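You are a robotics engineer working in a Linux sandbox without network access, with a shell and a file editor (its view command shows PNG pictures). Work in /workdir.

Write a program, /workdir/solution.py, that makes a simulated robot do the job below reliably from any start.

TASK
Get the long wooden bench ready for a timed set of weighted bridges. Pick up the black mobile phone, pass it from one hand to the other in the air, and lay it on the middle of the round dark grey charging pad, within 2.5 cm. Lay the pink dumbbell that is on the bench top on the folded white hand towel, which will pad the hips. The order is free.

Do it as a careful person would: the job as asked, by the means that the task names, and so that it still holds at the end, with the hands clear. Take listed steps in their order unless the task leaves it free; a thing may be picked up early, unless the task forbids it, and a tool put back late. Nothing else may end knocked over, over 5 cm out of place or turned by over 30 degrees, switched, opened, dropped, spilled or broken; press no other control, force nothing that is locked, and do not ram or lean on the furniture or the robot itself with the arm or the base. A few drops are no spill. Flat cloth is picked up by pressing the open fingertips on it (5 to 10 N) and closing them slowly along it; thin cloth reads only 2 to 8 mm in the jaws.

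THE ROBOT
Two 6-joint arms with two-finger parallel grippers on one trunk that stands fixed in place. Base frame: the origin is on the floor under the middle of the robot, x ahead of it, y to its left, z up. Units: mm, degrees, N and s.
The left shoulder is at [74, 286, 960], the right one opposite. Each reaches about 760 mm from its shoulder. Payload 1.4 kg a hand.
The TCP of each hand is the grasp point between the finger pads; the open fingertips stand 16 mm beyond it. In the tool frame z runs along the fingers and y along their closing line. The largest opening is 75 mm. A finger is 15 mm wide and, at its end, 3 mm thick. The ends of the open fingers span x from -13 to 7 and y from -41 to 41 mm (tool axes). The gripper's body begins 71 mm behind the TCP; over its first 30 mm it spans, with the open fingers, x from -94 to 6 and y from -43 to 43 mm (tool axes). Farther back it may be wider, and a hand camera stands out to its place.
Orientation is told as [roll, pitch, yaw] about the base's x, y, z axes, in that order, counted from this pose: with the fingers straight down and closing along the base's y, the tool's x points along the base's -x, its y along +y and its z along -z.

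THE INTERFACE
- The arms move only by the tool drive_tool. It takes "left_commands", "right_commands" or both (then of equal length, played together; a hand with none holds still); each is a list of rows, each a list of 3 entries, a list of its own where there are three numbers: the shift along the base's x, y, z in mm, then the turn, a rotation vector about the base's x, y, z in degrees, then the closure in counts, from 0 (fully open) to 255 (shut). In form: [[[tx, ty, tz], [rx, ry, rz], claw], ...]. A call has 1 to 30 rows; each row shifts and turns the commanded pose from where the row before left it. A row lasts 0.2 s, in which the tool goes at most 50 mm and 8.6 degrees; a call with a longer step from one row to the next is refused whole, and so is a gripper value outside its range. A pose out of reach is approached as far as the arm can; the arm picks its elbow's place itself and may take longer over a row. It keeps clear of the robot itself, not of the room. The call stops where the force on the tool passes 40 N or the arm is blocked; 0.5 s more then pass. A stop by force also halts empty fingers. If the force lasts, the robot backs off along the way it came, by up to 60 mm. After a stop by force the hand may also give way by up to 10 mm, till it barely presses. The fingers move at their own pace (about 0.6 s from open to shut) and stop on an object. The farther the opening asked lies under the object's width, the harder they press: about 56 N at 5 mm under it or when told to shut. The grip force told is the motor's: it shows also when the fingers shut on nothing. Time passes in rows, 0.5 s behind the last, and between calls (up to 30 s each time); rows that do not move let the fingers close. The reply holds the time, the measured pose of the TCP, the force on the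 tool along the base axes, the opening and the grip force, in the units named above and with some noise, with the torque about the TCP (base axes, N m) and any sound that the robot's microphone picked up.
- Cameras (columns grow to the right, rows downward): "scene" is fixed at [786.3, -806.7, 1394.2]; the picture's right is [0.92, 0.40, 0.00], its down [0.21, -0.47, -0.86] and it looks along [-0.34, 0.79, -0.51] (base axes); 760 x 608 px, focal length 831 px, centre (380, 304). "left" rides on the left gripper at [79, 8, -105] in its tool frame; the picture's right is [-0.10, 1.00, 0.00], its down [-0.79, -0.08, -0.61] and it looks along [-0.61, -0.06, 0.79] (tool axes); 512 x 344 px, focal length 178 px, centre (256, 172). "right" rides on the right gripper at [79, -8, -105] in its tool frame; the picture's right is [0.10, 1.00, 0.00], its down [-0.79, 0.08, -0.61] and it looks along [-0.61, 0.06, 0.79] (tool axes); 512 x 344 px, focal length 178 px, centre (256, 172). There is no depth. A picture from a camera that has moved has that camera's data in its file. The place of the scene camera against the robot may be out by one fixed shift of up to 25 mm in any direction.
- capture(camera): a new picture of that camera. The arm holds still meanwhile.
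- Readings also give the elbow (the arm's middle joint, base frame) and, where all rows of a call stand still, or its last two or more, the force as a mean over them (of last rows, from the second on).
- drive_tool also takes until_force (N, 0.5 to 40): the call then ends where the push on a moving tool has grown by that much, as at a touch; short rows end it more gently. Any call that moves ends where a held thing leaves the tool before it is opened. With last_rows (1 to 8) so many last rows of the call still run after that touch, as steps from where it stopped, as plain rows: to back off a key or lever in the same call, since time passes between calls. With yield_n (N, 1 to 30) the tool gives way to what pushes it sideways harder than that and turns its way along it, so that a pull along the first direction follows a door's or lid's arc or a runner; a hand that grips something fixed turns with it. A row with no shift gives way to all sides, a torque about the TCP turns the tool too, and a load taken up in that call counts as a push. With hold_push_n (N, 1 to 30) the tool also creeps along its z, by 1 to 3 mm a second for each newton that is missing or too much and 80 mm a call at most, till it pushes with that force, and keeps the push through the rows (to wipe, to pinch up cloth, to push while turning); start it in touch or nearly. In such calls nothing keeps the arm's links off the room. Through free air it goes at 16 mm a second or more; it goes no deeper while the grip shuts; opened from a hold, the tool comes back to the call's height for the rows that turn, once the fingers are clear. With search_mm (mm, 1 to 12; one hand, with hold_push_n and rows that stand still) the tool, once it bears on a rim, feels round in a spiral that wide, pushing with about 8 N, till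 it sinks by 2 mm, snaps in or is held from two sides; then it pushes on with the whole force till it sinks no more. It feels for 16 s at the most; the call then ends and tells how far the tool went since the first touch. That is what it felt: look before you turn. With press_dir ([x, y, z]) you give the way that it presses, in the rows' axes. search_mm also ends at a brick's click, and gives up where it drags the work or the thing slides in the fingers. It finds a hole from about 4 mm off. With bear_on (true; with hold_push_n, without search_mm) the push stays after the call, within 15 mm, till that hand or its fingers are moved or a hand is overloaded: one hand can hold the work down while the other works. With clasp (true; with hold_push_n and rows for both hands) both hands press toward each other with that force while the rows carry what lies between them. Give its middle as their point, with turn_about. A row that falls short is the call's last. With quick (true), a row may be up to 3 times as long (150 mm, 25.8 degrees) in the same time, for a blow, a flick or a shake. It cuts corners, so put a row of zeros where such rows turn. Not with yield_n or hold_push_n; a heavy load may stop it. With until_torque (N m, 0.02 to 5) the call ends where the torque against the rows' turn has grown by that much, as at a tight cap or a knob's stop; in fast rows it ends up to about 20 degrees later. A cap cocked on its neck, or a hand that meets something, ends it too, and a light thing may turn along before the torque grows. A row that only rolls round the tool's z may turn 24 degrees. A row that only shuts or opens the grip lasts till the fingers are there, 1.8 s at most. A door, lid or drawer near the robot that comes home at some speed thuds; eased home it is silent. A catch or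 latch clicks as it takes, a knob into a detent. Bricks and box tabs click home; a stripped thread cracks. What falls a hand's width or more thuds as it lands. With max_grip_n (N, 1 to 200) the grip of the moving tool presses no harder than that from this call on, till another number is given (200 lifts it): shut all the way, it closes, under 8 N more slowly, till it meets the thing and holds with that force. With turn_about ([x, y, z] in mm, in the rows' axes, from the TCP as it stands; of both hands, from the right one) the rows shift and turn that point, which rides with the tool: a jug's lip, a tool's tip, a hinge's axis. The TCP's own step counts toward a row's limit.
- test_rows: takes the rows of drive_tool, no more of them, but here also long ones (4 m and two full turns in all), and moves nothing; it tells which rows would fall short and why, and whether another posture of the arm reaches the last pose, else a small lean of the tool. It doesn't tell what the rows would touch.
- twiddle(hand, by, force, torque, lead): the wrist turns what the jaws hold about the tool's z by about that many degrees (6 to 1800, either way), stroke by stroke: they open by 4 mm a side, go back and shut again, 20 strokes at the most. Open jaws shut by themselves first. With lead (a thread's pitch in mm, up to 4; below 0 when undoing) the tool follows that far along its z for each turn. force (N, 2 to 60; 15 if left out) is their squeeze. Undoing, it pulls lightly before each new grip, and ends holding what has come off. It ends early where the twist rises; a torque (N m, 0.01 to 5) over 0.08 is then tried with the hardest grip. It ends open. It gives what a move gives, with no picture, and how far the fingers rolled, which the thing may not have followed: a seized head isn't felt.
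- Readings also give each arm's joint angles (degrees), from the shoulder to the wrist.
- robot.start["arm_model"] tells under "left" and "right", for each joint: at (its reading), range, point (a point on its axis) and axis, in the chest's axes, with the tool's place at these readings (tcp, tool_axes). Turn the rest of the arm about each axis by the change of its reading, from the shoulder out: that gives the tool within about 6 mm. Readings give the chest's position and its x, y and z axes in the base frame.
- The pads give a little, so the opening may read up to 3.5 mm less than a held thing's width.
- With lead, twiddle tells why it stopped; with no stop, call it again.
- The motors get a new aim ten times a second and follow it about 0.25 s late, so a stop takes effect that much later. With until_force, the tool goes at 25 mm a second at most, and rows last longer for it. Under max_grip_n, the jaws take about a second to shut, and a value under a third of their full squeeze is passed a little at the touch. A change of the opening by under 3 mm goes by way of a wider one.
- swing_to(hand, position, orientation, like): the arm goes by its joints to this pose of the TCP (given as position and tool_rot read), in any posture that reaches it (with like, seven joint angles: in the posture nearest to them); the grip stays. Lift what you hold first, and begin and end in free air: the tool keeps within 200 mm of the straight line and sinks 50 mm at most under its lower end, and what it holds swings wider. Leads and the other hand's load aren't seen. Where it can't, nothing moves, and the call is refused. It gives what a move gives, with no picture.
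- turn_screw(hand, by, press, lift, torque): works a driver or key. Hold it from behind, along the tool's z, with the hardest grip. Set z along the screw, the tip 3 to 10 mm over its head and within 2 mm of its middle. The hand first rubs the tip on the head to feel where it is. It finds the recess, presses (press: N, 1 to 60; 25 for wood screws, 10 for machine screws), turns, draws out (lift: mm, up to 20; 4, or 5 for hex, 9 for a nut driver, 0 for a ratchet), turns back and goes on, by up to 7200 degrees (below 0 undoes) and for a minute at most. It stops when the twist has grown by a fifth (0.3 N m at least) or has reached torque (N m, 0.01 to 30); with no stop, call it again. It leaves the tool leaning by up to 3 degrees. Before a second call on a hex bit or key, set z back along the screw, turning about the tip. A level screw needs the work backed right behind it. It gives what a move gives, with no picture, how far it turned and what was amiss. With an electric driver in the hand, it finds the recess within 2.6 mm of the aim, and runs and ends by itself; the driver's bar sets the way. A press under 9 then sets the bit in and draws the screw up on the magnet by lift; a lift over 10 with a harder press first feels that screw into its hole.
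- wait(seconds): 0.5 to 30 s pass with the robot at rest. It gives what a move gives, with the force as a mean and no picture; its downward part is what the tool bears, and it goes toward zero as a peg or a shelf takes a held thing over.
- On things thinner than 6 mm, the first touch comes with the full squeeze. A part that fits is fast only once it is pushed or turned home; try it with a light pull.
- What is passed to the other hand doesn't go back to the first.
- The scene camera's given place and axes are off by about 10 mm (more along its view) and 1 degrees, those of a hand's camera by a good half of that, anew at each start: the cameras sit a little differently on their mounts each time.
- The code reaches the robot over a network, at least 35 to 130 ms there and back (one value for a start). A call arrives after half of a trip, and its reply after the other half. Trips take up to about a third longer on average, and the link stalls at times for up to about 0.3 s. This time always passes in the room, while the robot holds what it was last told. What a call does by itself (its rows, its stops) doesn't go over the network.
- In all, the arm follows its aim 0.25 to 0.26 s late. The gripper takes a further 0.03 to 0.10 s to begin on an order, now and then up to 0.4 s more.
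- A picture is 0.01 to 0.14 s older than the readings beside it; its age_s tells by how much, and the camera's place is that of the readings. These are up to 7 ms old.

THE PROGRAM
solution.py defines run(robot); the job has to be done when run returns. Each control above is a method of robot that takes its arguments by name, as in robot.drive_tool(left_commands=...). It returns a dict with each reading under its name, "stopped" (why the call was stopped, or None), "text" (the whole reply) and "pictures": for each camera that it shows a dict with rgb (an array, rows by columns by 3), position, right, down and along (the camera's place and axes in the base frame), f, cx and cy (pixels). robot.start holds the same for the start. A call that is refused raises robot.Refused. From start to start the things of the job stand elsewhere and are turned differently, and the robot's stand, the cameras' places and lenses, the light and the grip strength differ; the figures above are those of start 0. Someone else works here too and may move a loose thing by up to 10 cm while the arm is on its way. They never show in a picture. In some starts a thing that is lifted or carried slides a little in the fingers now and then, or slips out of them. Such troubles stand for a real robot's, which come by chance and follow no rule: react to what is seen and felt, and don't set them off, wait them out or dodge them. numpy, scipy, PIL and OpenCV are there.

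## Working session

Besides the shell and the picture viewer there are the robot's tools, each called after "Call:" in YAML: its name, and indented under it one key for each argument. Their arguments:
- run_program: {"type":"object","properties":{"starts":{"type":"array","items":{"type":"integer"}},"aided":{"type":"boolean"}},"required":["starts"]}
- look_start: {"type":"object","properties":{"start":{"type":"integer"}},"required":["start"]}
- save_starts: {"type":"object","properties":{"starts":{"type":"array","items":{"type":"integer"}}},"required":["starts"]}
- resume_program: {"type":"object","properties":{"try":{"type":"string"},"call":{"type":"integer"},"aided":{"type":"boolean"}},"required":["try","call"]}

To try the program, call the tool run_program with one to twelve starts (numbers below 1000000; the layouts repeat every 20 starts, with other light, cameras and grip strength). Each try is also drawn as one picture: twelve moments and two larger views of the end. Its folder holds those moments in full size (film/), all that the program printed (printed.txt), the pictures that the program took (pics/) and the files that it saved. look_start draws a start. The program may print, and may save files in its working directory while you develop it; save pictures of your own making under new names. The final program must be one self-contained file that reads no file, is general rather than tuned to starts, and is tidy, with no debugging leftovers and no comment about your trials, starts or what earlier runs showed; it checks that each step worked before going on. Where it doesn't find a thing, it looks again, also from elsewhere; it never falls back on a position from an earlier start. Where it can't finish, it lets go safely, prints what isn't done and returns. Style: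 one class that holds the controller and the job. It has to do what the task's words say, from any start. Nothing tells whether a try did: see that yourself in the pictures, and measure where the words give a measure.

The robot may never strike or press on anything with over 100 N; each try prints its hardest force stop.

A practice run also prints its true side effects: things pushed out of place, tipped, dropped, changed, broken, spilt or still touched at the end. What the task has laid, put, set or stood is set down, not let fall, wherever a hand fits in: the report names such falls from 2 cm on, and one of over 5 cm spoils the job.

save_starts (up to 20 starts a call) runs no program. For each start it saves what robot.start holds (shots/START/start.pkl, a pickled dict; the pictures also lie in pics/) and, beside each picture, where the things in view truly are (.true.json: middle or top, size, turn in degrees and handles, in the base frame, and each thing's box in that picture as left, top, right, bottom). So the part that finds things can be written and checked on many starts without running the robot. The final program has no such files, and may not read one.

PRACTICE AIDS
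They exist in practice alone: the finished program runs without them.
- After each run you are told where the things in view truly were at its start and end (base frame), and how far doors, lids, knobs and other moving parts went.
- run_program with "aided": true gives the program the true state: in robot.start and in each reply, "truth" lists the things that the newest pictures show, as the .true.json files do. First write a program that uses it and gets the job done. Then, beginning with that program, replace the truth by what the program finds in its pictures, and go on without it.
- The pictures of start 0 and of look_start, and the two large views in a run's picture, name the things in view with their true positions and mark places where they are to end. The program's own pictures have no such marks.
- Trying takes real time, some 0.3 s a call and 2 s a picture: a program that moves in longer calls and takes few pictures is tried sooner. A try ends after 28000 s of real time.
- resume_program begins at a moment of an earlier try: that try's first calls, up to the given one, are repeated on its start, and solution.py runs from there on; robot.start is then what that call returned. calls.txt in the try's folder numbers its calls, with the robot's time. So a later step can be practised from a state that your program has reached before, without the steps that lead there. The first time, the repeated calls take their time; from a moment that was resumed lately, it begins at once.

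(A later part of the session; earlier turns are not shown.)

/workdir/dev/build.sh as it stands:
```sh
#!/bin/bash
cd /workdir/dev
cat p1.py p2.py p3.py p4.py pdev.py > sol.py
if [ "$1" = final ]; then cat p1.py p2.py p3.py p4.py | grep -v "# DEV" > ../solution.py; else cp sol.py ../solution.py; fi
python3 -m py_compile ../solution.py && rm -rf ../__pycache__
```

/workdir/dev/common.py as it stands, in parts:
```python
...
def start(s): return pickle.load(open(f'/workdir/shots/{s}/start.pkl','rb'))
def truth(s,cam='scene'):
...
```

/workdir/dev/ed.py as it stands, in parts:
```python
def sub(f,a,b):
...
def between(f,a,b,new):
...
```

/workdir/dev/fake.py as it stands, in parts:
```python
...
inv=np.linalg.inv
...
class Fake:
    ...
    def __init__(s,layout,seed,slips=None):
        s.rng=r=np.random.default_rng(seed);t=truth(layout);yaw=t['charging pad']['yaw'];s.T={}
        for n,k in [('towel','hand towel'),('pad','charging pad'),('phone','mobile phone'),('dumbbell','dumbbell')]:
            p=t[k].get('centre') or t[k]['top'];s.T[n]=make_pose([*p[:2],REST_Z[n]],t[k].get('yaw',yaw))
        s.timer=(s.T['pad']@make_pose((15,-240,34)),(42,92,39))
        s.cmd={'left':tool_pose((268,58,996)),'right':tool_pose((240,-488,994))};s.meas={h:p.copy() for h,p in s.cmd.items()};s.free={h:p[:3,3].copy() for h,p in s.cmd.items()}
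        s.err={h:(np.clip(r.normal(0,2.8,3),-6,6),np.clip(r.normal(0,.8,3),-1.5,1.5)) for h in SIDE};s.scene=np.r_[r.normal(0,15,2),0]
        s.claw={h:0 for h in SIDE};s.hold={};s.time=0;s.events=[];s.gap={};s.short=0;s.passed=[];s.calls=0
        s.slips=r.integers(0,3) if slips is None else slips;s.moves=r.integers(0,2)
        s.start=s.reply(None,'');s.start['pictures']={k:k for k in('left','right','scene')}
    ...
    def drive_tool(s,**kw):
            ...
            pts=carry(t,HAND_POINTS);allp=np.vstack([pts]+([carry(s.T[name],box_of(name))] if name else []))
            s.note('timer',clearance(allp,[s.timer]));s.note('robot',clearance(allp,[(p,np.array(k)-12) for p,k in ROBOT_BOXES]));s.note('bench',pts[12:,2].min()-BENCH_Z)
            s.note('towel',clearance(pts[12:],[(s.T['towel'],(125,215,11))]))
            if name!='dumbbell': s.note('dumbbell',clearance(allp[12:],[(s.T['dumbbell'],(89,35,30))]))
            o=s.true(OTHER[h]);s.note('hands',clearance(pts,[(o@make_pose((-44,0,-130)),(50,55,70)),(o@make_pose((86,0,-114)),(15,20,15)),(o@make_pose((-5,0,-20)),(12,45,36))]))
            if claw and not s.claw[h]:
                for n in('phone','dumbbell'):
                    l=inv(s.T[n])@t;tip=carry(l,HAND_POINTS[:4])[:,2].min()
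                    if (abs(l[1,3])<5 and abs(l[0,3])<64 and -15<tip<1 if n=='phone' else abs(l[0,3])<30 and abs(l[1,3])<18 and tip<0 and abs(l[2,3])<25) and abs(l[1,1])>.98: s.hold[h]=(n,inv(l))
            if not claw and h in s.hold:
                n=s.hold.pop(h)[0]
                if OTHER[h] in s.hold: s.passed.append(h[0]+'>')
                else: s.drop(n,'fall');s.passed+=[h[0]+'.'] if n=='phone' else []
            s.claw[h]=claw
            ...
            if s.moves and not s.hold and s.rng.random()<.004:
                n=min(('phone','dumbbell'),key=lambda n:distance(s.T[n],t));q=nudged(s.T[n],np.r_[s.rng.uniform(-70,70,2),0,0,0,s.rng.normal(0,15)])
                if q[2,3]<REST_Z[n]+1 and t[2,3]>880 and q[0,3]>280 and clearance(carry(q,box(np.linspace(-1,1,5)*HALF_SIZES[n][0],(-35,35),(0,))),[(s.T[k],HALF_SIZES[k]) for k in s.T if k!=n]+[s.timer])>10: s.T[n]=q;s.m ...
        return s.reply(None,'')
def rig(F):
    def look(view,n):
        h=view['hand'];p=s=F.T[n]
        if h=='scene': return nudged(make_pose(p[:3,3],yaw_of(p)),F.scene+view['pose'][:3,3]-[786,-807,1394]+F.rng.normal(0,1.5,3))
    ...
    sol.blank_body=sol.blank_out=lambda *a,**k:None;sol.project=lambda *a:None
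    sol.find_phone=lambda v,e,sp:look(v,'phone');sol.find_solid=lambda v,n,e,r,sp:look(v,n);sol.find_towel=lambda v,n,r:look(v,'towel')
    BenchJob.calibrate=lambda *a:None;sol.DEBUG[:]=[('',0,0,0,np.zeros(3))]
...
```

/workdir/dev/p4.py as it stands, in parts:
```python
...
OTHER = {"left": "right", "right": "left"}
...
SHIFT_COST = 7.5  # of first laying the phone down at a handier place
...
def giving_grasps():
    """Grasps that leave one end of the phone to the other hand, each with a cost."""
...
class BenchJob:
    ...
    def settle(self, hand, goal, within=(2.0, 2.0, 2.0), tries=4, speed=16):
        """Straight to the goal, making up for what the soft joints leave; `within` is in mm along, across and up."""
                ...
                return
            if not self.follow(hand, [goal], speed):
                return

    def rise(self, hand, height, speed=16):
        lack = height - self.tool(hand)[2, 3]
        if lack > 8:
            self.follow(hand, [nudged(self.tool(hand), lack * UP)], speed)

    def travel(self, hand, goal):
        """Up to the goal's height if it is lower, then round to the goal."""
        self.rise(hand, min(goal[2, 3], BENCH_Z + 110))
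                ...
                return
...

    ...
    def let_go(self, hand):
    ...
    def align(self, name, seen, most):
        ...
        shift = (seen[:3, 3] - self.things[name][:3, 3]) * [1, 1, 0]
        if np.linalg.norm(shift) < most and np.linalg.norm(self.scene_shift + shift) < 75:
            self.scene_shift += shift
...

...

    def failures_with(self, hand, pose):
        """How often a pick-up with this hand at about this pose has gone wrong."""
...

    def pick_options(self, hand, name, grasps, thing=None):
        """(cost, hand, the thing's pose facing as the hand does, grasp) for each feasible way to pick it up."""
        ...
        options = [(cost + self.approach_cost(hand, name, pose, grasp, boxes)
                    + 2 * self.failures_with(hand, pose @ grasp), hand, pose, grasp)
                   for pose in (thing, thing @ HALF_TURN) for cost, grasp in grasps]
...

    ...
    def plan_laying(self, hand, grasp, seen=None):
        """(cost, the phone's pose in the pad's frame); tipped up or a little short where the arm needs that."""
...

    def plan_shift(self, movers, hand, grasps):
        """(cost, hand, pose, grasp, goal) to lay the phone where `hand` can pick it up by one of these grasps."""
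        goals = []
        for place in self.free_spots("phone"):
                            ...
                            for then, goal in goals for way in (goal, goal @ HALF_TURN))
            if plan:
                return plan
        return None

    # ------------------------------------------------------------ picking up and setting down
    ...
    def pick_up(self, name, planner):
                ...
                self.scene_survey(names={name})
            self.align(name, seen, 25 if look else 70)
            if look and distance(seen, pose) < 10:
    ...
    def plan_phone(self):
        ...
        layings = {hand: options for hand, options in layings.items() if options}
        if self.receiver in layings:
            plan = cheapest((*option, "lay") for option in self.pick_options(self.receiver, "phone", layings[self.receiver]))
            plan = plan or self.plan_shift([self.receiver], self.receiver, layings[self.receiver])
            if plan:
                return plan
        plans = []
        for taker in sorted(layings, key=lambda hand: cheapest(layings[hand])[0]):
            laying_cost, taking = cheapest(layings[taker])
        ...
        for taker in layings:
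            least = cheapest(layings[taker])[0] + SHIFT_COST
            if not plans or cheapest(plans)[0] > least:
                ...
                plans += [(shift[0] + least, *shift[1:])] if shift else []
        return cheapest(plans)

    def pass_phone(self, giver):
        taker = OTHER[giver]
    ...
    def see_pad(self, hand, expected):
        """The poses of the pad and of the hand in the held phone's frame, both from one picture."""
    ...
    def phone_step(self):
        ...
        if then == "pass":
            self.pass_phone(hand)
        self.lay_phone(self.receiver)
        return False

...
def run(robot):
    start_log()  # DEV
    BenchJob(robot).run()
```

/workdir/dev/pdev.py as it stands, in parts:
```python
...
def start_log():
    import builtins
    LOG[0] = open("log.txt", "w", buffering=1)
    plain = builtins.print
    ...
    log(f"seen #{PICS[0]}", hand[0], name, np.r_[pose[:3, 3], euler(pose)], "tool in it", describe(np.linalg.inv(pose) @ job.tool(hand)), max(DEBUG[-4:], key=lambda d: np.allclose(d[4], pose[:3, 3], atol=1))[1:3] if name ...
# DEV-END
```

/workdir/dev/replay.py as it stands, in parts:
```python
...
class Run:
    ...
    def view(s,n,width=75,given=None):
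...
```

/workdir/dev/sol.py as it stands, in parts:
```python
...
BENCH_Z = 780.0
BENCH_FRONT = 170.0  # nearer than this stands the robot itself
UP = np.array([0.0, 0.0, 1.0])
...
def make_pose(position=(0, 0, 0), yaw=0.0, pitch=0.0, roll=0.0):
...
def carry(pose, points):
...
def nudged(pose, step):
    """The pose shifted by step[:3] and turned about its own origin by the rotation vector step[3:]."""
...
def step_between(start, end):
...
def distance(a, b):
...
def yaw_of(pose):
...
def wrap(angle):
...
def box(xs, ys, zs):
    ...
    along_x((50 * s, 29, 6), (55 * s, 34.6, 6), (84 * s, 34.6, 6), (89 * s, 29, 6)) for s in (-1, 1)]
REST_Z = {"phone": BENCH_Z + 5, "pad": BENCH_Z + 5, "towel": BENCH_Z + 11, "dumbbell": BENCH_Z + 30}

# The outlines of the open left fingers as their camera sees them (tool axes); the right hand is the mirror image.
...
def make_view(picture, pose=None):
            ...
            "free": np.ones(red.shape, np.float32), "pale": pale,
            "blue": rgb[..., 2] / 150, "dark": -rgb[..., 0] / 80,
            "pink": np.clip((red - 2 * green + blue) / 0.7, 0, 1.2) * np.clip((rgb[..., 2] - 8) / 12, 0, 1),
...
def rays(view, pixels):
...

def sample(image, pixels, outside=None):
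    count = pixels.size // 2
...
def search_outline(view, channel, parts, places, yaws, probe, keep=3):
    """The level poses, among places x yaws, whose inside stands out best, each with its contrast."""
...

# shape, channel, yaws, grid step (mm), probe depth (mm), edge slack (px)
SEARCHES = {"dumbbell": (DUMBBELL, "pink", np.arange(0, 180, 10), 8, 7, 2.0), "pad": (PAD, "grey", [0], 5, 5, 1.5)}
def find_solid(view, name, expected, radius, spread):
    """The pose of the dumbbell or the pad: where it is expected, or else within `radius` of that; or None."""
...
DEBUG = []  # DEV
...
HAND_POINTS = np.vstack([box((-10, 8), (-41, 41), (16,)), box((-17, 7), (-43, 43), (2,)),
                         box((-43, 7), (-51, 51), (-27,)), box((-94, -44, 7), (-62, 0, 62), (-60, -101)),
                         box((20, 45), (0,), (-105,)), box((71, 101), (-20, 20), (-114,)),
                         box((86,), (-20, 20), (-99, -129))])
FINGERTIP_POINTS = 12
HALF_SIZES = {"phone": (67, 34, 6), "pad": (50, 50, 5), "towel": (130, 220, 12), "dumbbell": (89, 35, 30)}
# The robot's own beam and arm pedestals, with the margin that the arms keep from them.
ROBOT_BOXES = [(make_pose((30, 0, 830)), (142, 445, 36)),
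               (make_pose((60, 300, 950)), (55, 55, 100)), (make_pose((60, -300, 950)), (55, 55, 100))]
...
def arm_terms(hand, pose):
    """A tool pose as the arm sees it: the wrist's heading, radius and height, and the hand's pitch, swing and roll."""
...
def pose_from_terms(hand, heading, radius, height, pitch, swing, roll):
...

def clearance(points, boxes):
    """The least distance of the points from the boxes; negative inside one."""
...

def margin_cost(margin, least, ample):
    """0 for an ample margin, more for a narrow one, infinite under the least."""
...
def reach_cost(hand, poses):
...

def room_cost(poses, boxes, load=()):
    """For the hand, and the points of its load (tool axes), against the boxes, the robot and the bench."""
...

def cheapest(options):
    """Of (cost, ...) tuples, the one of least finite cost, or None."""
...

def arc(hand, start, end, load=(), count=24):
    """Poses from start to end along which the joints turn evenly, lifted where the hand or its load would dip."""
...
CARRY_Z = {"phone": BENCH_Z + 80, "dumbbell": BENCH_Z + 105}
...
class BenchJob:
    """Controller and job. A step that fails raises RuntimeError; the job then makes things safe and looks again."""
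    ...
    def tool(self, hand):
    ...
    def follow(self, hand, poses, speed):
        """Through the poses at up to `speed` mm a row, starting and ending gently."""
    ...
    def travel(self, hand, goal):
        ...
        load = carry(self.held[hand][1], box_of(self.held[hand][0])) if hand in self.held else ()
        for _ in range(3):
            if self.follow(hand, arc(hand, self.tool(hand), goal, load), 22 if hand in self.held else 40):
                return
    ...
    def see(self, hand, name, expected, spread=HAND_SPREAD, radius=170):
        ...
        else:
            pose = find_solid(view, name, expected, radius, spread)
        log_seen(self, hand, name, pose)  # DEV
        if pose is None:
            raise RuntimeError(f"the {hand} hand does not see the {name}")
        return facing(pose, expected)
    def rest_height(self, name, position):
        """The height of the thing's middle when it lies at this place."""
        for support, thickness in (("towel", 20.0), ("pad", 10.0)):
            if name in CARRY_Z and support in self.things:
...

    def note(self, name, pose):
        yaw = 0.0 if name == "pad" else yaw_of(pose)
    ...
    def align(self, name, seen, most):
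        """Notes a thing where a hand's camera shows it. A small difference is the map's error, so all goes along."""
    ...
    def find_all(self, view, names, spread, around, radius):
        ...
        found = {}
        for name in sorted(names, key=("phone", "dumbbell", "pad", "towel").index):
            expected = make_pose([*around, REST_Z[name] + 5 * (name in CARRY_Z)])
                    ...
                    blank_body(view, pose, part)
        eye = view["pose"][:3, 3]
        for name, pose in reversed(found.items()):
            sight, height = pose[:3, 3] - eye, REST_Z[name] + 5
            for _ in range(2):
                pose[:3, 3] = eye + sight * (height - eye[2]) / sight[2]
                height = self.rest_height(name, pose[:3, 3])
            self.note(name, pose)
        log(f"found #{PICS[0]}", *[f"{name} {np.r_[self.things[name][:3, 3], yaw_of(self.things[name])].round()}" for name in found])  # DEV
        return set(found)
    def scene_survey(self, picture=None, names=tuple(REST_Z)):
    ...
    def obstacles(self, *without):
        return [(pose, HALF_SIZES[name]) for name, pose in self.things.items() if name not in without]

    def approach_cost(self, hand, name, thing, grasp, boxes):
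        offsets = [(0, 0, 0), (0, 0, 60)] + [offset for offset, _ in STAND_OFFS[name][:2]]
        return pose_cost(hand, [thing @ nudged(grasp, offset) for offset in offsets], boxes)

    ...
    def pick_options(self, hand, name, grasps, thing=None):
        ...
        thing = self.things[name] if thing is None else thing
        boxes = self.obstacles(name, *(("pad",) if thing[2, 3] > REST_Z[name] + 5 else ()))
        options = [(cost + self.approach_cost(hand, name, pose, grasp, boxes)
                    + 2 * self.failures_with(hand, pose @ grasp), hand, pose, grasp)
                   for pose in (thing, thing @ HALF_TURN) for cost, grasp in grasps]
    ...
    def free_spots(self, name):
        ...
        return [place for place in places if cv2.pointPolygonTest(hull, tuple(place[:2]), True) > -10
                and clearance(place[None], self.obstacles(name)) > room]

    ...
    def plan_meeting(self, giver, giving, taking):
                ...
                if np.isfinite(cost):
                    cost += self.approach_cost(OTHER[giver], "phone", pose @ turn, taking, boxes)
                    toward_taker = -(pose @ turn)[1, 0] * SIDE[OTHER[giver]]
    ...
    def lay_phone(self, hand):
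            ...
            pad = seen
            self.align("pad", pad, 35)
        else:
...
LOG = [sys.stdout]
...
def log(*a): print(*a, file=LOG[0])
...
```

```bash
cd /workdir/dev; cat ed.py; cp p?.py old/; cat > t1.py <<'E'
from ed import *
sub('p2.py','''REST_Z = {"phone": BENCH_Z + 5, "pad": BENCH_Z + 5, "towel": BENCH_Z + 11, "dumbbell": BENCH_Z + 30}
''','''TIMER = [box((-89, 89), (-49, 49), (-31, 31))]
TIMER_KEY = np.array([-58.0, -10.0, 35.0])
REST_Z = {"phone": BENCH_Z + 5, "dumbbell": BENCH_Z + 30, "pad": BENCH_Z + 5, "towel": BENCH_Z + 11,
          "timer": BENCH_Z + 31}
''')
sub('p2.py','''"blue": rgb[..., 2] / 150, "dark": -rgb[..., 0] / 80,''','''"blue": rgb[..., 2] / 150, "dark": -rgb[..., 0] / 80, "green": green - np.maximum(red, blue + 0.3),''')
sub('p2.py','''def sample(image''','''def at_height(view, sights, height):
    eye = view["pose"][:3, 3]
    return eye + sights * (height - eye[2]) / sights[..., 2:]


def sample(image''')
sub('p2.py','''# shape, channel, yaws''','''def find_timer(view):
    """The hands must keep off the timer. The picture's edge often cuts it, so it is sought round its green key."""
    _, _, patches, middles = cv2.connectedComponentsWithStats((view["green"] > 0.05).astype(np.uint8))
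    keys = at_height(view, rays(view, middles[1:] + 0.5), REST_Z["timer"] + TIMER_KEY[2])
    areas = patches[1:, cv2.CC_STAT_AREA] * ((keys - view["pose"][:3, 3]) ** 2).sum(1) / view["f"] ** 2
    keys = keys[(areas > 150) & (areas < 1200) & (keys[:, 0] > BENCH_FRONT)]
    for guess, contrast in search_outline(view, "grey", [TIMER[0] - TIMER_KEY], keys, np.arange(0, 360, 5), 9, keep=1):
        DEBUG.append(("timer", round(contrast, 2), len(keys), True, guess[:3, 3]))  # DEV
        if contrast > 0.2:
            return guess @ make_pose(-TIMER_KEY)
    return None


# shape, channel, yaws''')
# p3
sub('p3.py','''HALF_SIZES = {"phone": (67, 34, 6), "pad": (50, 50, 5), "towel": (130, 220, 12), "dumbbell": (89, 35, 30)}''',
'''HALF_SIZES = {"phone": (67, 34, 6), "dumbbell": (89, 35, 30), "pad": (54, 5), "towel": (128, 218, 12),
              "timer": (92, 52, 42)}  # of a box, or a disc's radius and half height
SUPPORTS = {"towel": 20.0, "pad": 10.0}  # flat things that may be brushed or lain on, with their thickness''')
between('p3.py','def clearance(','def margin_cost','''def clearance(points, bodies):
    """The least distance of the points from the bodies (pose, half size); negative inside one."""
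    least = np.inf
    for pose, half in bodies:
        local = (points - pose[:3, 3]) @ pose[:3, :3]
        beyond = np.abs(local if len(half) == 3 else np.c_[np.hypot(local[:, 0], local[:, 1]), local[:, 2]]) - half
        least = min(least, (np.linalg.norm(np.maximum(beyond, 0), axis=1) + np.minimum(beyond.max(1), 0)).min())
    return least


def bodies_of(things):
    return [(pose, HALF_SIZES[name]) for name, pose in things.items()]


''')
between('p3.py','def room_cost(','def cheapest','''def room_cost(poses, things, load=()):
    """For the hand, and the points of its load (tool axes), against the things, the robot and the bench."""
    shape = np.vstack([HAND_POINTS, np.reshape(load, (-1, 3))])
    points = np.array([carry(pose, shape) for pose in poses])
    over_bench = points[:, FINGERTIP_POINTS:len(HAND_POINTS), 2].min() - BENCH_Z
    points = points.reshape(-1, 3)
    gaps = {name: clearance(points, [(pose, HALF_SIZES[name])]) for name, pose in things.items()}
    return max([margin_cost(min(clearance(points, ROBOT_BOXES), over_bench), 1, 22)]
               + [margin_cost(gap, -np.inf if name in SUPPORTS else 1, 22) for name, gap in gaps.items()])


def pose_cost(hand, poses, things, load=()):
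    cost = reach_cost(hand, poses)
    return cost + room_cost(poses, things, load) if np.isfinite(cost) else cost


''')
s=open('p3.py').read();s=s[:s.index('def arc(')]+'''def arc(hand, start, end, bodies, load=(), count=24):
    """Poses from start to end along which the joints turn evenly, lifted where the hand would dip or graze."""
    shape = np.vstack([HAND_POINTS, np.reshape(load, (-1, 3))])
    terms = np.linspace(arm_terms(hand, start), arm_terms(hand, end), count)
    poses = [pose_from_terms(hand, *between) for between in terms]
    points = np.array([carry(pose, shape) for pose in poses])
    lowest = points[..., 2].min(1)
    lifts = np.maximum(np.linspace(lowest[0], lowest[-1], count) - lowest, 0)
    room = min(20, clearance(points[0], bodies), clearance(points[-1], bodies))
    for k in range(1, count - 1):
        while clearance(points[k] + lifts[k] * UP, bodies) < room:
            lifts[k] += 4
    return [nudged(pose, lift * UP) for pose, lift in zip(poses, lifts)][1:]
''';open('p3.py','w').write(s)
# p4
sub('p4.py','''        for _ in range(3):
            if self.follow(hand, arc(hand, self.tool(hand), goal, load), 22 if hand in self.held else 40):''','''        bodies = bodies_of(self.obstacles(*(name for name, _ in self.held.values())))
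        for _ in range(3):
            if self.follow(hand, arc(hand, self.tool(hand), goal, bodies, load), 22 if hand in self.held else 40):''')
between('p4.py','''        for support, thickness in (("towel"''','    def note(','''        for support, thickness in SUPPORTS.items():
            if name in CARRY_Z and support in self.things:
                foot = np.array([[*position[:2], REST_Z[support]]])
                if clearance(foot, [(self.things[support], HALF_SIZES[support])]) < 0:
                    return REST_Z[name] + thickness
        return REST_Z[name]

''')
sub('p4.py','''key=("phone", "dumbbell", "pad", "towel").index):''','''key=list(REST_Z).index):''')
sub('p4.py','''            else:
                pose = find_solid(view, name, expected, radius, spread)
            if pose is not None:
                found''','''            elif name == "timer":
                pose = find_timer(view)
            else:
                pose = find_solid(view, name, expected, radius, spread)
            if pose is not None:
                found''')
between('p4.py','''        eye = view["pose"][:3, 3]
        for name, pose in reversed''','''            self.note(name, pose)
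        log(f"found''','''        for name, pose in reversed(found.items()):
            sight, height = pose[:3, 3] - view["pose"][:3, 3], REST_Z[name] + 5
            for _ in range(2):
                pose[:3, 3] = at_height(view, sight, height)
                height = self.rest_height(name, pose[:3, 3])
''')
sub('p4.py','''        return [(pose, HALF_SIZES[name]) for name, pose in self.things.items() if name not in without]''','''        return {name: pose for name, pose in self.things.items() if name not in without}''')
sub('p4.py','''        boxes = self.obstacles(name, *(("pad",) if thing[2, 3] > REST_Z[name] + 5 else ()))
        options = [(cost + self.approach_cost(hand, name, pose, grasp, boxes)
''','''        change = 2 * (self.attempt is not None and self.attempt[0] != hand)
        options = [(cost + change + self.approach_cost(hand, name, pose, grasp)
''')
sub('p4.py','''    def approach_cost(self, hand, name, thing, grasp, boxes):''','''    def approach_cost(self, hand, name, thing, grasp):''')
sub('p4.py','''for offset in offsets], boxes)''','''for offset in offsets], self.obstacles(name))''')
sub('p4.py','''pose @ turn, taking, boxes)''','''pose @ turn, taking)''')
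sub('p4.py','''clearance(place[None], self.obstacles(name)) > room''','''clearance(place[None], bodies_of(self.obstacles(name))) > room''')
sub('p4.py','''            self.align("pad", pad, 35)''','''            self.align("pad", pad, 70)''')
s=open('p4.py').read().replace('boxes','others');open('p4.py','w').write(s)
sub('fake.py',"and abs(l[1,1])>.98:","and abs(l[0,1])<.2 and (n!='phone' or abs(l[1,1])>.98):")
sub('fake.py',"""s.timer=(s.T['pad']@make_pose((15,-240,34)),(42,92,39))""","""s.timer=(s.T['pad']@make_pose((15,-240,28)),(49,89,33));s.tm=s.T['pad']@make_pose((15,-240,26),-90)""")
sub('fake.py',"p=s=F.T[n]","p=s=F.tm if n=='timer' else F.T[n]")
sub('fake.py',"sol.find_towel=lambda v,n,r:look(v,'towel')","sol.find_towel=lambda v,n,r:look(v,'towel');sol.find_timer=lambda v:look(v,'timer')")
sub('fake.py',"[(s.T[k],HALF_SIZES[k]) for k in s.T if k!=n]","[(s.T[k],HALF_SIZES[k]) for k in s.T if k!=n]")
E
python3 t1.py; ./build.sh; export OMP_NUM_THREADS=1; cat > test_scene.py <<'E'
import sys,time
from replay import *
import sol
K={'towel':'hand towel','pad':'charging pad','phone':'mobile phone','dumbbell':'dumbbell'}
E=[]
for s in map(int,sys.argv[1:] or range(40)):
    t=truth(s);st=start(s);j=BenchJob.__new__(BenchJob);j.things={};j.first_places={};j.scene_shift=np.zeros(3)
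    sol.LOG[0]=open('/dev/null','w');sol.DEBUG[:]=[]
    t0=time.time();j.scene_survey(st['pictures']['scene']);yaw=t['charging pad']['yaw']
    T={n:np.array(t[k].get('centre') or t[k]['top'])[:2] for n,k in K.items()};T['timer']=carry(make_pose([*T['pad'],0],yaw),[15,-240,0])[:2]
    e={n:(j.things[n][:2,3]-T[n]) if n in j.things else np.full(2,np.nan) for n in T}
    E.append([e[n]-e['pad'] for n in ('towel','phone','dumbbell','timer')])
    dy=lambda n,y,m:round(wrap(m*(yaw_of(j.things[n])-y))/m) if n in j.things else None
    print(s,'pad',e['pad'].round(),'to/ph/db/ti',*[x.round() for x in E[-1]],'yaws',dy('towel',yaw,2),dy('phone',t['mobile phone']['yaw'],1),dy('timer',yaw-90,1),[(float(d[1]),d[2]) for d in sol.DEBUG if d[0]=='timer'])
print(np.nanmean(E,0).ravel(),np.nanstd(E,0).ravel())
E
python3 test_scene.py
```

```text
def sub(f,a,b):
    p=open(f).read(); assert p.count(a)==1,(f,a,p.count(a)); open(f,'w').write(p.replace(a,b))
def between(f,a,b,new):
    p=open(f).read(); i=p.index(a); j=p.index(b,i) if b else len(p); open(f,'w').write(p[:i]+new+p[j:])
0 pad [-3. 43.] to/ph/db/ti [-7. 13.] [ -8. -18.] [-18.  -8.] [ -0. -15.] yaws 1 0 0 [(0.5, 2)]
1 pad [-15.  42.] to/ph/db/ti [-6.  7.] [-0. -7.] [-4. -4.] [ 6. -6.] yaws 1 1 5 [(0.5099999904632568, 1)]
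2 pad [16.  7.] to/ph/db/ti [-1. -3.] [2. 2.] [ 3. -2.] [0. 5.] yaws 0 0 0 [(0.6499999761581421, 1)]
3 pad [-14.  32.] to/ph/db/ti [-6. -1.] [ 3. -6.] [-1. -7.] [ 1. -3.] yaws 2 1 0 [(0.4399999976158142, 1)]
4 pad [-10.  27.] to/ph/db/ti [-2.  8.] [-3. -8.] [-5. -2.] [-2. -8.] yaws 0 0 0 [(0.5600000023841858, 1)]
5 pad [15. -9.] to/ph/db/ti [1. 3.] [-3. -3.] [-2. -1.] [-8. -5.] yaws 0 0 -5 [(0.3199999928474426, 1)]
6 pad [ 8. 16.] to/ph/db/ti [7. 4.] [1. 9.] [2. 4.] [-5.  3.] yaws -1 -1 0 [(0.6700000166893005, 2)]
7 pad [-12.  36.] to/ph/db/ti [-5.  1.] [  5. -15.] [ -4. -11.] [ 6. -9.] yaws 0 1 0 [(0.46000000834465027, 1)]
8 pad [-8. 31.] to/ph/db/ti [-1.  4.] [-4.  2.] [-3.  6.] [-0. -7.] yaws 0 -1 0 [(0.5, 2)]
9 pad [-8. -3.] to/ph/db/ti [-3. -1.] [2. 1.] [ 1. -1.] [-4. -1.] yaws 1 0 -5 [(0.3700000047683716, 1)]
10 pad [-14.  12.] to/ph/db/ti [0. 0.] [-0.  1.] [-0.  2.] [-0. -1.] yaws 0 0 0 [(0.41999998688697815, 1)]
11 pad [-10.  -8.] to/ph/db/ti [-1. -4.] [-1. -0.] [-1. -1.] [-6. -1.] yaws 1 0 -5 [(0.46000000834465027, 1)]
12 pad [-17.  -2.] to/ph/db/ti [-1.  1.] [-0.  0.] [-1.  1.] [4. 0.] yaws 0 0 5 [(0.6000000238418579, 2)]
13 pad [-11.   7.] to/ph/db/ti [ 2. -3.] [-1.  0.] [2. 1.] [-4.  2.] yaws 0 0 -5 [(0.3400000035762787, 1)]
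14 pad [-17.   8.] to/ph/db/ti [-5.  6.] [-1. -2.] [-2. -2.] [0. 0.] yaws 1 1 0 [(0.5199999809265137, 1)]
15 pad [ 12. -16.] to/ph/db/ti [1. 9.] [-4.  1.] [-4.  2.] [-2. -3.] yaws 0 0 0 [(0.6100000143051147, 1)]
16 pad [ 12. -13.] to/ph/db/ti [-5. 11.] [-5. -5.] [-6. -2.] [-1. -6.] yaws 0 1 0 [(0.5299999713897705, 1)]
17 pad [6. 6.] to/ph/db/ti [ 3. -2.] [ 1. -3.] [ 1. -3.] [-0. -4.] yaws 0 0 0 [(0.4099999964237213, 1)]
18 pad [16. -5.] to/ph/db/ti [-1.  3.] [-1.  3.] [0. 5.] [-4. -1.] yaws -1 0 0 [(0.6499999761581421, 1)]
19 pad [-25.  24.] to/ph/db/ti [-8. 14.] [-4. -7.] [-5. -2.] [ 8. -8.] yaws 1 0 5 [(0.5, 1)]
20 pad [  8. -25.] to/ph/db/ti [0. 7.] [-3. -4.] [-4. -1.] [-2. -2.] yaws 0 0 0 [(0.550000011920929, 1)]
21 pad [  7. -19.] to/ph/db/ti [-4. -4.] [ 2. -1.] [-1. -3.] [ 1. -0.] yaws 1 1 0 [(0.33000001311302185, 1)]
22 pad [ 28. -46.] to/ph/db/ti [ 3. 11.] [-4. -3.] [-3.  9.] [-5. -7.] yaws -1 -1 0 [(0.6499999761581421, 1)]
23 pad [-29. -10.] to/ph/db/ti [-5.  2.] [-2. -3.] [-6. -1.] [-3. -4.] yaws 1 0 -5 [(0.36000001430511475, 1)]
24 pad [-8.  3.] to/ph/db/ti [-5.  6.] [ 1. -1.] [-2.  2.] [ 2. -5.] yaws 1 0 0 [(0.5600000023841858, 2)]
25 pad [-18.  22.] to/ph/db/ti [-3.  0.] [-6.  2.] [-2.  2.] [ 0. -1.] yaws 0 0 0 [(0.4000000059604645, 1)]
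26 pad [-10.  -3.] to/ph/db/ti [-3.  7.] [-3. -9.] [-3. -3.] [ 2. -2.] yaws 1 1 0 [(0.5099999904632568, 3)]
27 pad [-3. 20.] to/ph/db/ti [ 1. -4.] [2. 0.] [ 2. -1.] [-3. -6.] yaws 0 0 -5 [(0.3499999940395355, 1)]
28 pad [-26.  12.] to/ph/db/ti [-4.  3.] [-6. -0.] [-6.  2.] [ 2. -4.] yaws 0 0 0 [(0.3799999952316284, 1)]
29 pad [29. 40.] to/ph/db/ti [-1. 11.] [-6. -7.] [-7.  0.] [-3. -9.] yaws 0 0 0 [(0.41999998688697815, 1)]
30 pad [1. 9.] to/ph/db/ti [ 4. -1.] [-1.  2.] [1. 2.] [-4. -1.] yaws 0 -1 0 [(0.41999998688697815, 1)]
31 pad [ 4. -4.] to/ph/db/ti [-3. -1.] [6. 0.] [ 4. -2.] [-4. -1.] yaws 1 0 -5 [(0.3499999940395355, 1)]
32 pad [-4.  4.] to/ph/db/ti [-2.  6.] [-3. -3.] [-6.  1.] [-1. -7.] yaws 0 0 0 [(0.46000000834465027, 1)]
33 pad [-3. 27.] to/ph/db/ti [-4.  2.] [-0. -5.] [-5. -1.] [-4. -6.] yaws 1 0 -5 [(0.36000001430511475, 1)]
34 pad [19. 23.] to/ph/db/ti [ 1. 10.] [-5. -3.] [-5.  1.] [ 2. -7.] yaws 0 -1 5 [(0.4399999976158142, 1)]
35 pad [-2. 16.] to/ph/db/ti [-3.  6.] [ 7. -1.] [ 3. -3.] [1. 8.] yaws 2 1 0 [(0.5199999809265137, 5)]
36 pad [30. 17.] to/ph/db/ti [3. 2.] [-4. -1.] [-3. -0.] [-5. -4.] yaws 0 -1 0 [(0.4399999976158142, 1)]
37 pad [-9. -3.] to/ph/db/ti [ 0. -1.] [ 1. -0.] [ 1. -1.] [-1. -1.] yaws 1 0 0 [(0.3199999928474426, 1)]
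38 pad [-39.  -4.] to/ph/db/ti [-1.  5.] [-6. -2.] [-7. -1.] [-2. -1.] yaws -1 0 0 [(0.46000000834465027, 4)]
39 pad [ -5. -22.] to/ph/db/ti [-2. 10.] [-7.  1.] [-6.  3.] [-2. -5.] yaws 2 0 0 [(0.5600000023841858, 4)]
[-1.6  3.6 -1.5 -2.3 -2.6 -0.6 -0.9 -3.3] [3.1 4.8 3.4 4.7 3.9 3.6 3.4 4.2]
```

```bash
cd /workdir/dev; python3 - <<'E'
from ed import *
sub('p4.py','self.scene_shift + shift) < 75','self.scene_shift + shift) < 110')
sub('p4.py','25 if look else 70','25 if look else 90')
E
./build.sh; export OMP_NUM_THREADS=1; time timeout 570 python3 fake.py 0 60
```

```text
10_10 FAIL 82 10 r>l! t=962 short=0 {'press': -257} slip:phone:91 ['Not done: the phone is not passed and laid on the ', 'the left hand does not get into line with the phon']16
13_13 ok 6 4 r!r>l. t=179 short=0  slip:phone:79 moved:phone ['the left hand does not see the dumbbell.']1
14_34 FAIL 57 15 r>l!l! t=942 short=0 {'press': -258, 'dumbbell': -3} moved:phone slip:phone:81 slip:phone:79 ['Not done: the phone is not passed and laid on the ', 'the left hand does not get into line with the phon']15
58 of 60
real	7m15.954s
user	14m15.470s
sys	0m0.273s
```

```bash
cd /workdir; for f in 10_10 14_34; do echo == $f; cat out/fake/$f.txt | cut -c1-140 | grep -B60 -m1 'into line' | grep -v '^seen.*None' | head -24; done
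```

```text
== 10_10
  105.8 l [-0.  2. -2. -0. -0.  0.] at [513.1  18.9 812.4] [ -1. -36.  -5.] F [0 0 0] w 75 0 
  106.6 l [-0.  2. -2. -0. -0. -0.] at [513.1  19.8 812.4] [ -1. -36.  -5.] F [0 0 0] w 75 0 
  107.4 l [ -1.   1. -13.   0.   0.   0.] at [513.1  20.4 812.4] [ -1. -36.  -5.] F [0 0 0] w 75 0 
  108.2 l [ -1.   0. -13.  -0.   0.   0.] at [513.1  20.5 812.4] [ -1. -36.  -5.] F [0 0 0] w 75 0 
  109.0 l [ -1.  -0. -13.  -0.   0.   0.] at [513.1  20.5 812.4] [ -1. -36.  -5.] F [0 0 0] w 75 0 
seen #201 l phone [566.3  14.8 785.2   1.2  -2.1 174.8] tool in it [ 54.5  -0.3  25.2   0.4 -38.4 179.2] 
  109.8 l [ 1. -0.  4. -0. -1.  1.] at [513.1  20.5 812.6] [ -1. -37.  -4.] F [0 0 0] w 75 0 
  110.6 l [ 1. -0.  4.  0.  0. -0.] at [513.1  20.5 812.6] [ -1. -37.  -4.] F [0 0 0] w 75 0 
  111.4 l [ 1. -0.  4. -0. -0.  0.] at [513.3  20.5 812.6] [ -1. -37.  -4.] F [0 0 0] w 75 0 
seen #202 l phone [565.7  14.3 785.7   1.7  -2.6 173.6] tool in it [  53.9    0.4   24.5    0.6  -39.5 -179.3] 
  112.2 l [ 0.  1.  5. -0.  1. -1.] at [513.5  20.5 813.1] [ -2. -36.  -5.] F [0 0 0] w 75 0 
  113.0 l [-0.  1.  4. -0.  0.  0.] at [513.5  20.7 813.1] [ -2. -36.  -5.] F [0 0 0] w 75 0 
  113.8 l [-0.  0.  4.  0.  0. -0.] at [513.5  21.1 813.1] [ -2. -36.  -5.] F [0 0 0] w 75 0 
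seen #203 l phone [565.6  14.9 784.7   1.   -1.7 174.5] tool in it [ 53.3  -0.7  26.9  -1.  -38.1 179.8] 
  114.6 l [-1. -1. -3.  1. -1.  1.] at [513.5  21.1 812.3] [ -1. -37.  -5.] F [0 0 0] w 75 0 
  115.4 l [ -1.  -1. -14.  -0.  -0.  -0.] at [513.5  21.1 812.3] [ -1. -37.  -5.] F [0 0 0] w 75 0 
  116.2 l [ -1.  -1. -14.   0.   0.  -0.] at [513.5  21.1 812.3] [ -1. -37.  -5.] F [0 0 0] w 75 0 
  117.0 l [ -1.  -1. -14.  -0.  -0.   0.] at [513.5  21.1 812.3] [ -1. -37.  -5.] F [0 0 0] w 75 0 
seen #204 l phone [565.5  15.1 784.8   1.   -1.8 174.3] tool in it [  53.2   -0.4   25.8    0.1  -39.2 -179.9] 
  117.8 l [-1. -0.  4. -0.  0. -0.] at [513.   21.1 812.4] [ -1. -37.  -5.] F [0 0 0] w 75 0 
  118.6 l [-0. -0.  4. -0.  0. -0.] at [512.8  21.1 812.4] [ -1. -37.  -5.] F [0 0 0] w 75 0 
  119.4 l [-0. -0.  4. -0.  0.  0.] at [512.7  21.  812.4] [ -1. -37.  -5.] F [0 0 0] w 75 0 
seen #205 l phone [565.6  15.  785.    2.   -2.  174.4] tool in it [ 54.2   0.   25.5   1.3 -39.2 179.1] 
  120.2 l [ 0. -0. -2. -1.  0.  0.] at [512.7  21.  813.3] [ -3. -37.  -4.] F [0 0 0] w 75 0 
== 14_34
  127.6 l [ -1.  -0. -13.   0.   0.   0.] at [534.7 -11.  816.2] [ -4. -36. -37.] F [0 0 0] w 75 0 
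  128.4 l [ -1.   0. -13.   0.   0.   0.] at [534.7 -11.  816.2] [ -4. -36. -37.] F [0 0 0] w 75 0 
  129.2 l [ -1.   0. -13.   0.   0.   0.] at [534.7 -11.  816.2] [ -4. -36. -37.] F [0 0 0] w 75 0 
seen #859 l phone [574.2 -46.3 787.3   4.1  -3.1 139.7] tool in it [ 54.4   0.4  26.    0.9 -39.2 179.8] 
  130.0 l [ 1.  0.  3. -0.  1. -0.] at [534.7 -11.  816.7] [ -5. -36. -37.] F [0 0 0] w 75 0 
  130.8 l [ 1.  0.  3. -0.  0. -0.] at [534.7 -11.  816.7] [ -5. -36. -37.] F [0 0 0] w 75 0 
  131.6 l [1. 0. 3. 0. 0. 0.] at [534.7 -11.  816.7] [ -5. -36. -37.] F [0 0 0] w 75 0 
seen #860 l phone [573.7 -47.1 787.    3.4  -2.9 139.5] tool in it [  54.6   -0.6   27.    -0.9  -38.8 -179.2] 
  132.4 l [ -1.  -1. -15.   0.  -1.  -0.] at [534.7 -11.6 816.1] [ -4. -36. -38.] F [0 0 0] w 75 0 
  133.2 l [ -1.  -0. -14.   0.   0.  -0.] at [534.7 -12.  816.1] [ -4. -36. -38.] F [0 0 0] w 75 0 
  134.0 l [ -1.   0. -14.  -0.  -0.  -0.] at [534.7 -12.  816.1] [ -4. -36. -38.] F [0 0 0] w 75 0 
seen #861 l phone [574.8 -46.8 787.5   3.5  -3.2 140. ] tool in it [ 54.6   0.7  25.6   0.2 -39.3 179.4] 
  134.8 l [1. 0. 4. 0. 0. 0.] at [534.7 -12.  816.3] [ -4. -36. -37.] F [0 0 0] w 75 0 
  135.6 l [ 1.  0.  4.  0. -0.  0.] at [534.7 -12.  816.3] [ -4. -36. -37.] F [0 0 0] w 75 0 
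  136.4 l [ 1.  0.  4. -0.  0. -0.] at [535.3 -12.  816.3] [ -4. -36. -37.] F [0 0 0] w 75 0 
seen #862 l phone [574.5 -46.6 787.7   3.5  -3.2 139.6] tool in it [  53.8    0.6   25.6    0.1  -39.  -179.7] 
  137.2 l [ -1.   0. -13.  -0.   0.  -0.] at [535.3 -12.  816.4] [ -4. -36. -38.] F [0 0 0] w 75 0 
  138.0 l [ -1.   0. -13.   0.   0.  -0.] at [535.3 -12.  816.4] [ -4. -36. -38.] F [0 0 0] w 75 0 
  138.8 l [ -1.   0. -13.  -0.  -0.   0.] at [535.3 -12.  816.4] [ -4. -36. -38.] F [0 0 0] w 75 0 
seen #863 l phone [574.5 -46.1 787.1   3.5  -3.7 139.4] tool in it [  53.8    1.2   25.9   -0.1  -39.5 -179.8] 
  139.6 l [ 1.  1.  4.  0.  0. -0.] at [535.3 -12.  816.5] [ -4. -35. -38.] F [0 0 0] w 75 0 
  140.4 l [ 1.  1.  3.  0. -0.  0.] at [535.3 -11.9 816.5] [ -4. -35. -38.] F [0 0 0] w 75 0 
  141.2 l [ 1.  1.  3.  0. -0.  0.] at [535.4 -10.9 816.4] [ -4. -35. -38.] F [0 0 0] w 75 0 
seen #864 l phone [574.6 -46.4 787.    3.7  -3.3 140.1] tool in it [ 54.4  -0.4  26.4   0.4 -38.5 179.1] 
```

```bash
cd /workdir; for d in runs/0{07,08,09,10,11,12}*; do awk -v d=$(basename $d) '/left the tool/ && !/##/ {print d, $0; f=1} f&&/^found/{print "      ", $0; f=0}' $d/log.txt | cut -c1-135; done; grep -A12 -B6 'phone has moved' runs/012_start18/log.txt | cut -c1-150
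```

```text
009_start10   124.9 r [ 0.  0. 73.  0.  0.  0.] at [ 404.3 -183.9  868.4] [  1. -33.  -0.] F [0. 0. 0.] w 0.0 40.8 stopped in row 10 (r
       found #17 phone [ 443. -185.  785.   -2.] dumbbell [559. 249. 830.   1.] pad [633. -27. 785.  -4.] towel [562. 273. 791.   0.]
010_start11   98.4 l [0. 0. 0. 0. 0. 0.] at [245.6 499.5 991.1] [ -1. -10.  49.] F [ 1.  1. -1.] w 74.8 0.1 stopped in row 2 (right han
       found #15 phone [ 417. -323.  785.   18.] dumbbell [565. 149. 830.  62.] pad [ 636. -128.  785.  -12.] towel [566. 167. 791.   0
010_start11   128.3 r [ 0.  0. 70.  0.  0.  0.] at [ 368.2 -341.4  870.2] [ -2. -34.  20.] F [ 0. -0.  1.] w 0.3 45.6 stopped in row 9 
       found #22 phone [ 397. -332.  785.   20.] dumbbell [564. 145. 830.  62.] pad [ 635. -132.  785.  -20.] towel [ 564.  163.  791. 
010_start12   101.0 r [37. 48.  0.  6. -1. 96.] at [ 470.7 -191.7  885.1] [ -1. -32.  55.] F [4. 0. 0.] w 0.0 38.7 stopped in row 13 (r
       found #16 phone [ 452. -212.  785.   31.] dumbbell [548. 189. 830.  -1.] pad [628. -92. 785. -31.] towel [558. 209. 791.   0.]
011_start13   132.9 r [ 0.  0. 78.  0.  0.  0.] at [ 358.9 -243.7  860.2] [-4. 24. -3.] F [-0.  0. -0.] w 0.0 39.2 stopped in row 10 (r
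       found #21 phone [ 316. -249.  785.   -0.] dumbbell [514. 248. 830.  99.] pad [581. -35. 785.  -2.] towel [512. 262. 791.  -0.]
011_start16   47.2 l [101. 300.  -4.  -2.  -2. -40.] at [560.1  81.4 929. ] [ -3. -36. -41.] F [-0. -0.  0.] w 0.0 42.9 stopped in row 
       found #7 phone [ 420. -235.  785.    1.] dumbbell [501.  -5. 810. 152.] pad [633. -87. 785.  24.] towel [558. 223. 791.  -0.]
011_start18   106.7 r [ 0.  0. 85.  0.  0.  0.] at [ 392.5 -224.2  859.8] [ -2. -28.   0.] F [0. 0. 1.] w 0.2 40.4 stopped in row 11 (r
       found #15 phone [ 419. -234.  785.   -1.] dumbbell [555. 219. 830.  -3.] pad [627. -96. 785.  -7.] towel [556. 207. 791.  -1.]
012_start18   133.7 l [ 0.  0. 79.  0.  0.  0.] at [ 366.5 -153.5  868.2] [  1. -34.  -2.] F [ 0. -0. -1.] w 0.3 37.4 stopped in row 10
       found #21 phone [ 395. -183.  785.   -0.] dumbbell [564. 209. 830.  -2.] pad [ 631. -104.  785.    0.] towel [561. 199. 791.  -1
  83.5 r [  1. -26.  -1.  -0.   0.   0.] at [ 339.5 -228.4  874.5] [  0. -32.  -1.] F [2. 3. 0.] w 75.1 0.1 
mount right 0.98 [ 5.2 -1.9 -2.   0.5 -0.2  0. ]
seen #11 r phone [ 428.9 -228.3  764.1   -1.8    5.5   -0.3] tool in it [-99.5  -3.7 101.3   2.4 -37.1  -2.2] 
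  86.2 r [ 33.   2. -52.  -2.   5.   1.] at [ 369.3 -228.5  823.7] [ -2. -26.   1.] F [-4. -0.  1.] w 75.1 0.0 
  87.1 r [ 3.  2. -1.  0.  0. -0.] at [ 372.3 -227.7  822.9] [ -2. -26.   1.] F [-4. -1.  0.] w 75.1 0.0 
seen #12 r phone [ 403.6 -176.1  770.1   -2.4    4.9   -4.3] tool in it [-31.7 -55.8  48.    0.2 -31.6   4.2] 
## Trouble: the phone has moved.
  88.3 l [0. 0. 0. 0. 0. 0.] at [243.9 502.8 995.1] [ -0. -11.  48.] F [ 2.  0. -0.] w 74.6 0.1 
  89.4 r [0. 0. 0. 0. 0. 0.] at [ 372.5 -227.6  823. ] [ -2. -26.   1.] F [-3.  1.  1.] w 75.1 0.1 
  92.2 r [ 0.  0. 87.  0.  0.  0.] at [ 374.6 -226.4  903.9] [ -2. -26.   1.] F [ 0. -1. -3.] w 75.1 0.1 
  95.2 r [-134. -274.   81.    8.   13.  -49.] at [ 243.  -497.9  990.2] [  0. -11. -48.] F [-2.  5. -4.] w 75.1 0.1 
found #13 phone [ 400. -179.  785.   -4.] dumbbell [559. 219. 830.  -2.] pad [626. -94. 785.   0.] towel [555. 209. 791.  -1.]
plan phone 2.6 right [-50.    0.   12.8   0.  -32.    0. ]
  104.0 r [  67.  326. -114.   -8.  -17.   45.] at [ 310.2 -174.9  878.7] [  0. -32.  -4.] F [3. 2. 1.] w 75.1 0.1 
seen #14 r phone [ 402.7 -185.1  768.6   -3.6    4.3   -3.9] tool in it [-101.    -2.6  102.9    4.8  -36.    -2.8] 
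found #15 phone [ 400. -179.  785.   -4.]
plan phone 2.6 left [-52.    0.   12.1   0.  -44.    0. ]
  107.9 r [ 0.  0. 11.  0.  0.  0.] at [ 306.3 -177.4  883.5] [ -0. -31.  -4.] F [ 1. -2. -3.] w 75.1 0.1 
  110.9 r [ -66. -323.  102.    8.   17.  -45.] at [ 242.5 -494.7  989.6] [  0. -11. -48.] F [-2.  3. -2.] w 75.1 0.0 
```

```bash
cd /workdir/dev; cat > t1.py <<'E'
from ed import *
between('p4.py','    def rise(','    def travel(','''    def rise(self, hand, height, speed=16):
        for _ in range(3):
            lack = height - self.tool(hand)[2, 3]
            if lack < 12 or not self.follow(hand, [nudged(self.tool(hand), lack * UP)], speed):
                return

''')
sub('p4.py','''            if not self.follow(hand, [goal], speed):
                return

''','''            if not self.follow(hand, [goal], speed):
                return
            if self.tool(hand)[2, 3] - self.aims[hand][2, 3] > 60:
                raise RuntimeError(f"something is in the {hand} hand's way")

''')
between('p4.py','    def failures_with(','    def pick_options(','''    def failure_cost(self, hand, pose):
        """For the pick-ups that have gone wrong at this place, and more for those with this very pose of this hand."""
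        steps = [(owner, step_between(pose, other)) for owner, other in self.failed_attempts]
        return sum(2 + 2 * (owner == hand and np.linalg.norm(step[3:]) < 4.5)
                   for owner, step in steps if np.linalg.norm(step[:3]) < 25)

''')
sub('p4.py','+ 2 * self.failures_with(hand, pose @ grasp), hand','+ self.failure_cost(hand, pose @ grasp), hand')
between('p4.py','''        if self.receiver in layings:''','''        plans = []''','''        if self.receiver in layings:
            hand = self.receiver
            plans = [(*option, "lay") for option in self.pick_options(hand, "phone", layings[hand])]
            plan = cheapest(plans + self.shift_options(plans, [hand], hand, layings[hand], SHIFT_COST))
            if plan:
                return plan
''')
between('p4.py','''            least = cheapest(layings[taker])[0] + SHIFT_COST''','''        return cheapest(plans)

    def pass_phone''','''            plans += self.shift_options(plans, [OTHER[taker], taker], OTHER[taker], giving_grasps(),
                                        cheapest(layings[taker])[0] + SHIFT_COST)
''')
between('p4.py','    def plan_shift(','        goals = []','''    def shift_options(self, rivals, movers, hand, grasps, least):
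        """[(cost, hand, pose, grasp, goal)] to lay the phone where `hand` can then pick it up by one of the grasps."""
        if any(rival[0] < least for rival in rivals):
            return []
''')
sub('p4.py','''            plan = cheapest((cost + then + pose_cost(mover, [way @ grasp, nudged(way, 70 * UP) @ grasp], others)
                             + 0.004 * distance(way, pose), mover, pose, grasp, way)''','''            plan = cheapest((pose_cost(mover, [way @ grasp, nudged(way, 70 * UP) @ grasp], others)
                             + least + cost + then + 0.004 * distance(way, pose), mover, pose, grasp, way)''')
sub('p4.py','''            if plan:
                return plan
        return None
''','''            if plan:
                return [plan]
        return []
''')
sub('p4.py','''            self.pass_phone(hand)
''','''            self.pass_phone(hand)
            scenario(self)  # DEV
''')
sub('pdev.py','# DEV-END','''SCENARIOS = []
def scenario(job):
    if not SCENARIOS or not job.readings.get("truth") and not job.robot.start.get("truth"): return
    hand = job.receiver
    x, y, yaw, z = SCENARIOS.pop(0)
    grasp = np.linalg.inv(job.held[hand][1])
    pad = job.things["pad"]; plan = job.plan_laying(hand, grasp, pad)
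    job.travel(hand, pad @ plan[1] @ nudged(grasp, (-40, 0, 80)))
    pad, grasp = job.see_pad(hand, pad); job.align("pad", pad, 70)
    goal = pad @ make_pose((x, y, z), yaw)
    job.travel(hand, nudged(goal, 30 * UP) @ grasp); job.settle(hand, goal @ grasp, (2, 2, 2))
    job.let_go(hand)
    raise RuntimeError("scenario")
# DEV-END''')
sub('pdev.py','''    import builtins
''','''    import builtins
''')
sub('p4.py','''    start_log()  # DEV
''','''    start_log()  # DEV
    pick_scenario(robot)  # DEV
''')
sub('pdev.py','# DEV-END','''def pick_scenario(robot):
    t = robot.start.get("truth")
    if not t: return
    t = t["things"] if isinstance(t, dict) else t
    p = [x for x in t if x["name"] == "mobile phone"][0]["centre"]
    S = {(442, -162): (-95, 50, 0, 25), (494, -138): (-62, 0, -20, 25), (360, -171): (-85, 62, -40, 36), (436, -231): (-60, -72, -38, 22),
         (459, -220): (-95, 58, -5, 36), (307, -198): (-120, 150, -30, 45)}
    for k, v in S.items():
        if np.hypot(p[0] - k[0], p[1] - k[1]) < 3: SCENARIOS.append(v)
# DEV-END''')
E
python3 t1.py; ./build.sh; export OMP_NUM_THREADS=1; python3 fake.py 3_3 13_13; grep -n "def plan_phone" -A26 p4.py
```

```text
3_3 ok 7 6 r>l. t=158 short=0  moved:phone 
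13_13 ok 6 4 r!r>l. t=179 short=0  slip:phone:79 moved:phone ['the left hand does not see the dumbbell.']1
2 of 2
525:    def plan_phone(self):
526-        """(cost, hand, pose, grasp, next): next is "lay", "pass", or a pose on the bench to shift the phone to."""
527-        layings = {hand: self.laying_options(hand, 0) for hand in ([self.receiver] if self.receiver else SIDE)}
528-        layings = {hand: options for hand, options in layings.items() if options}
529-        if self.receiver in layings:
530-            hand = self.receiver
531-            plans = [(*option, "lay") for option in self.pick_options(hand, "phone", layings[hand])]
532-            plan = cheapest(plans + self.shift_options(plans, [hand], hand, layings[hand], SHIFT_COST))
533-            if plan:
534-                return plan
535-        plans = []
536-        for taker in sorted(layings, key=lambda hand: cheapest(layings[hand])[0]):
537-            laying_cost, taking = cheapest(layings[taker])
538-            for cost, giver, pose, grasp in self.pick_options(OTHER[taker], "phone", giving_grasps()):
539-                meeting = self.plan_meeting(giver, grasp, taking)
540-                if meeting:
541-                    plans.append((cost + laying_cost + meeting[0], giver, pose, grasp, "pass"))
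542-                    break
543-        for taker in layings:
544-            plans += self.shift_options(plans, [OTHER[taker], taker], OTHER[taker], giving_grasps(),
545-                                        cheapest(layings[taker])[0] + SHIFT_COST)
546-        return cheapest(plans)
547-
548-    def pass_phone(self, giver):
549-        taker = OTHER[giver]
550-        giving = np.linalg.inv(self.held[giver][1])
551-        choice = cheapest(self.laying_options(taker, 3))
```

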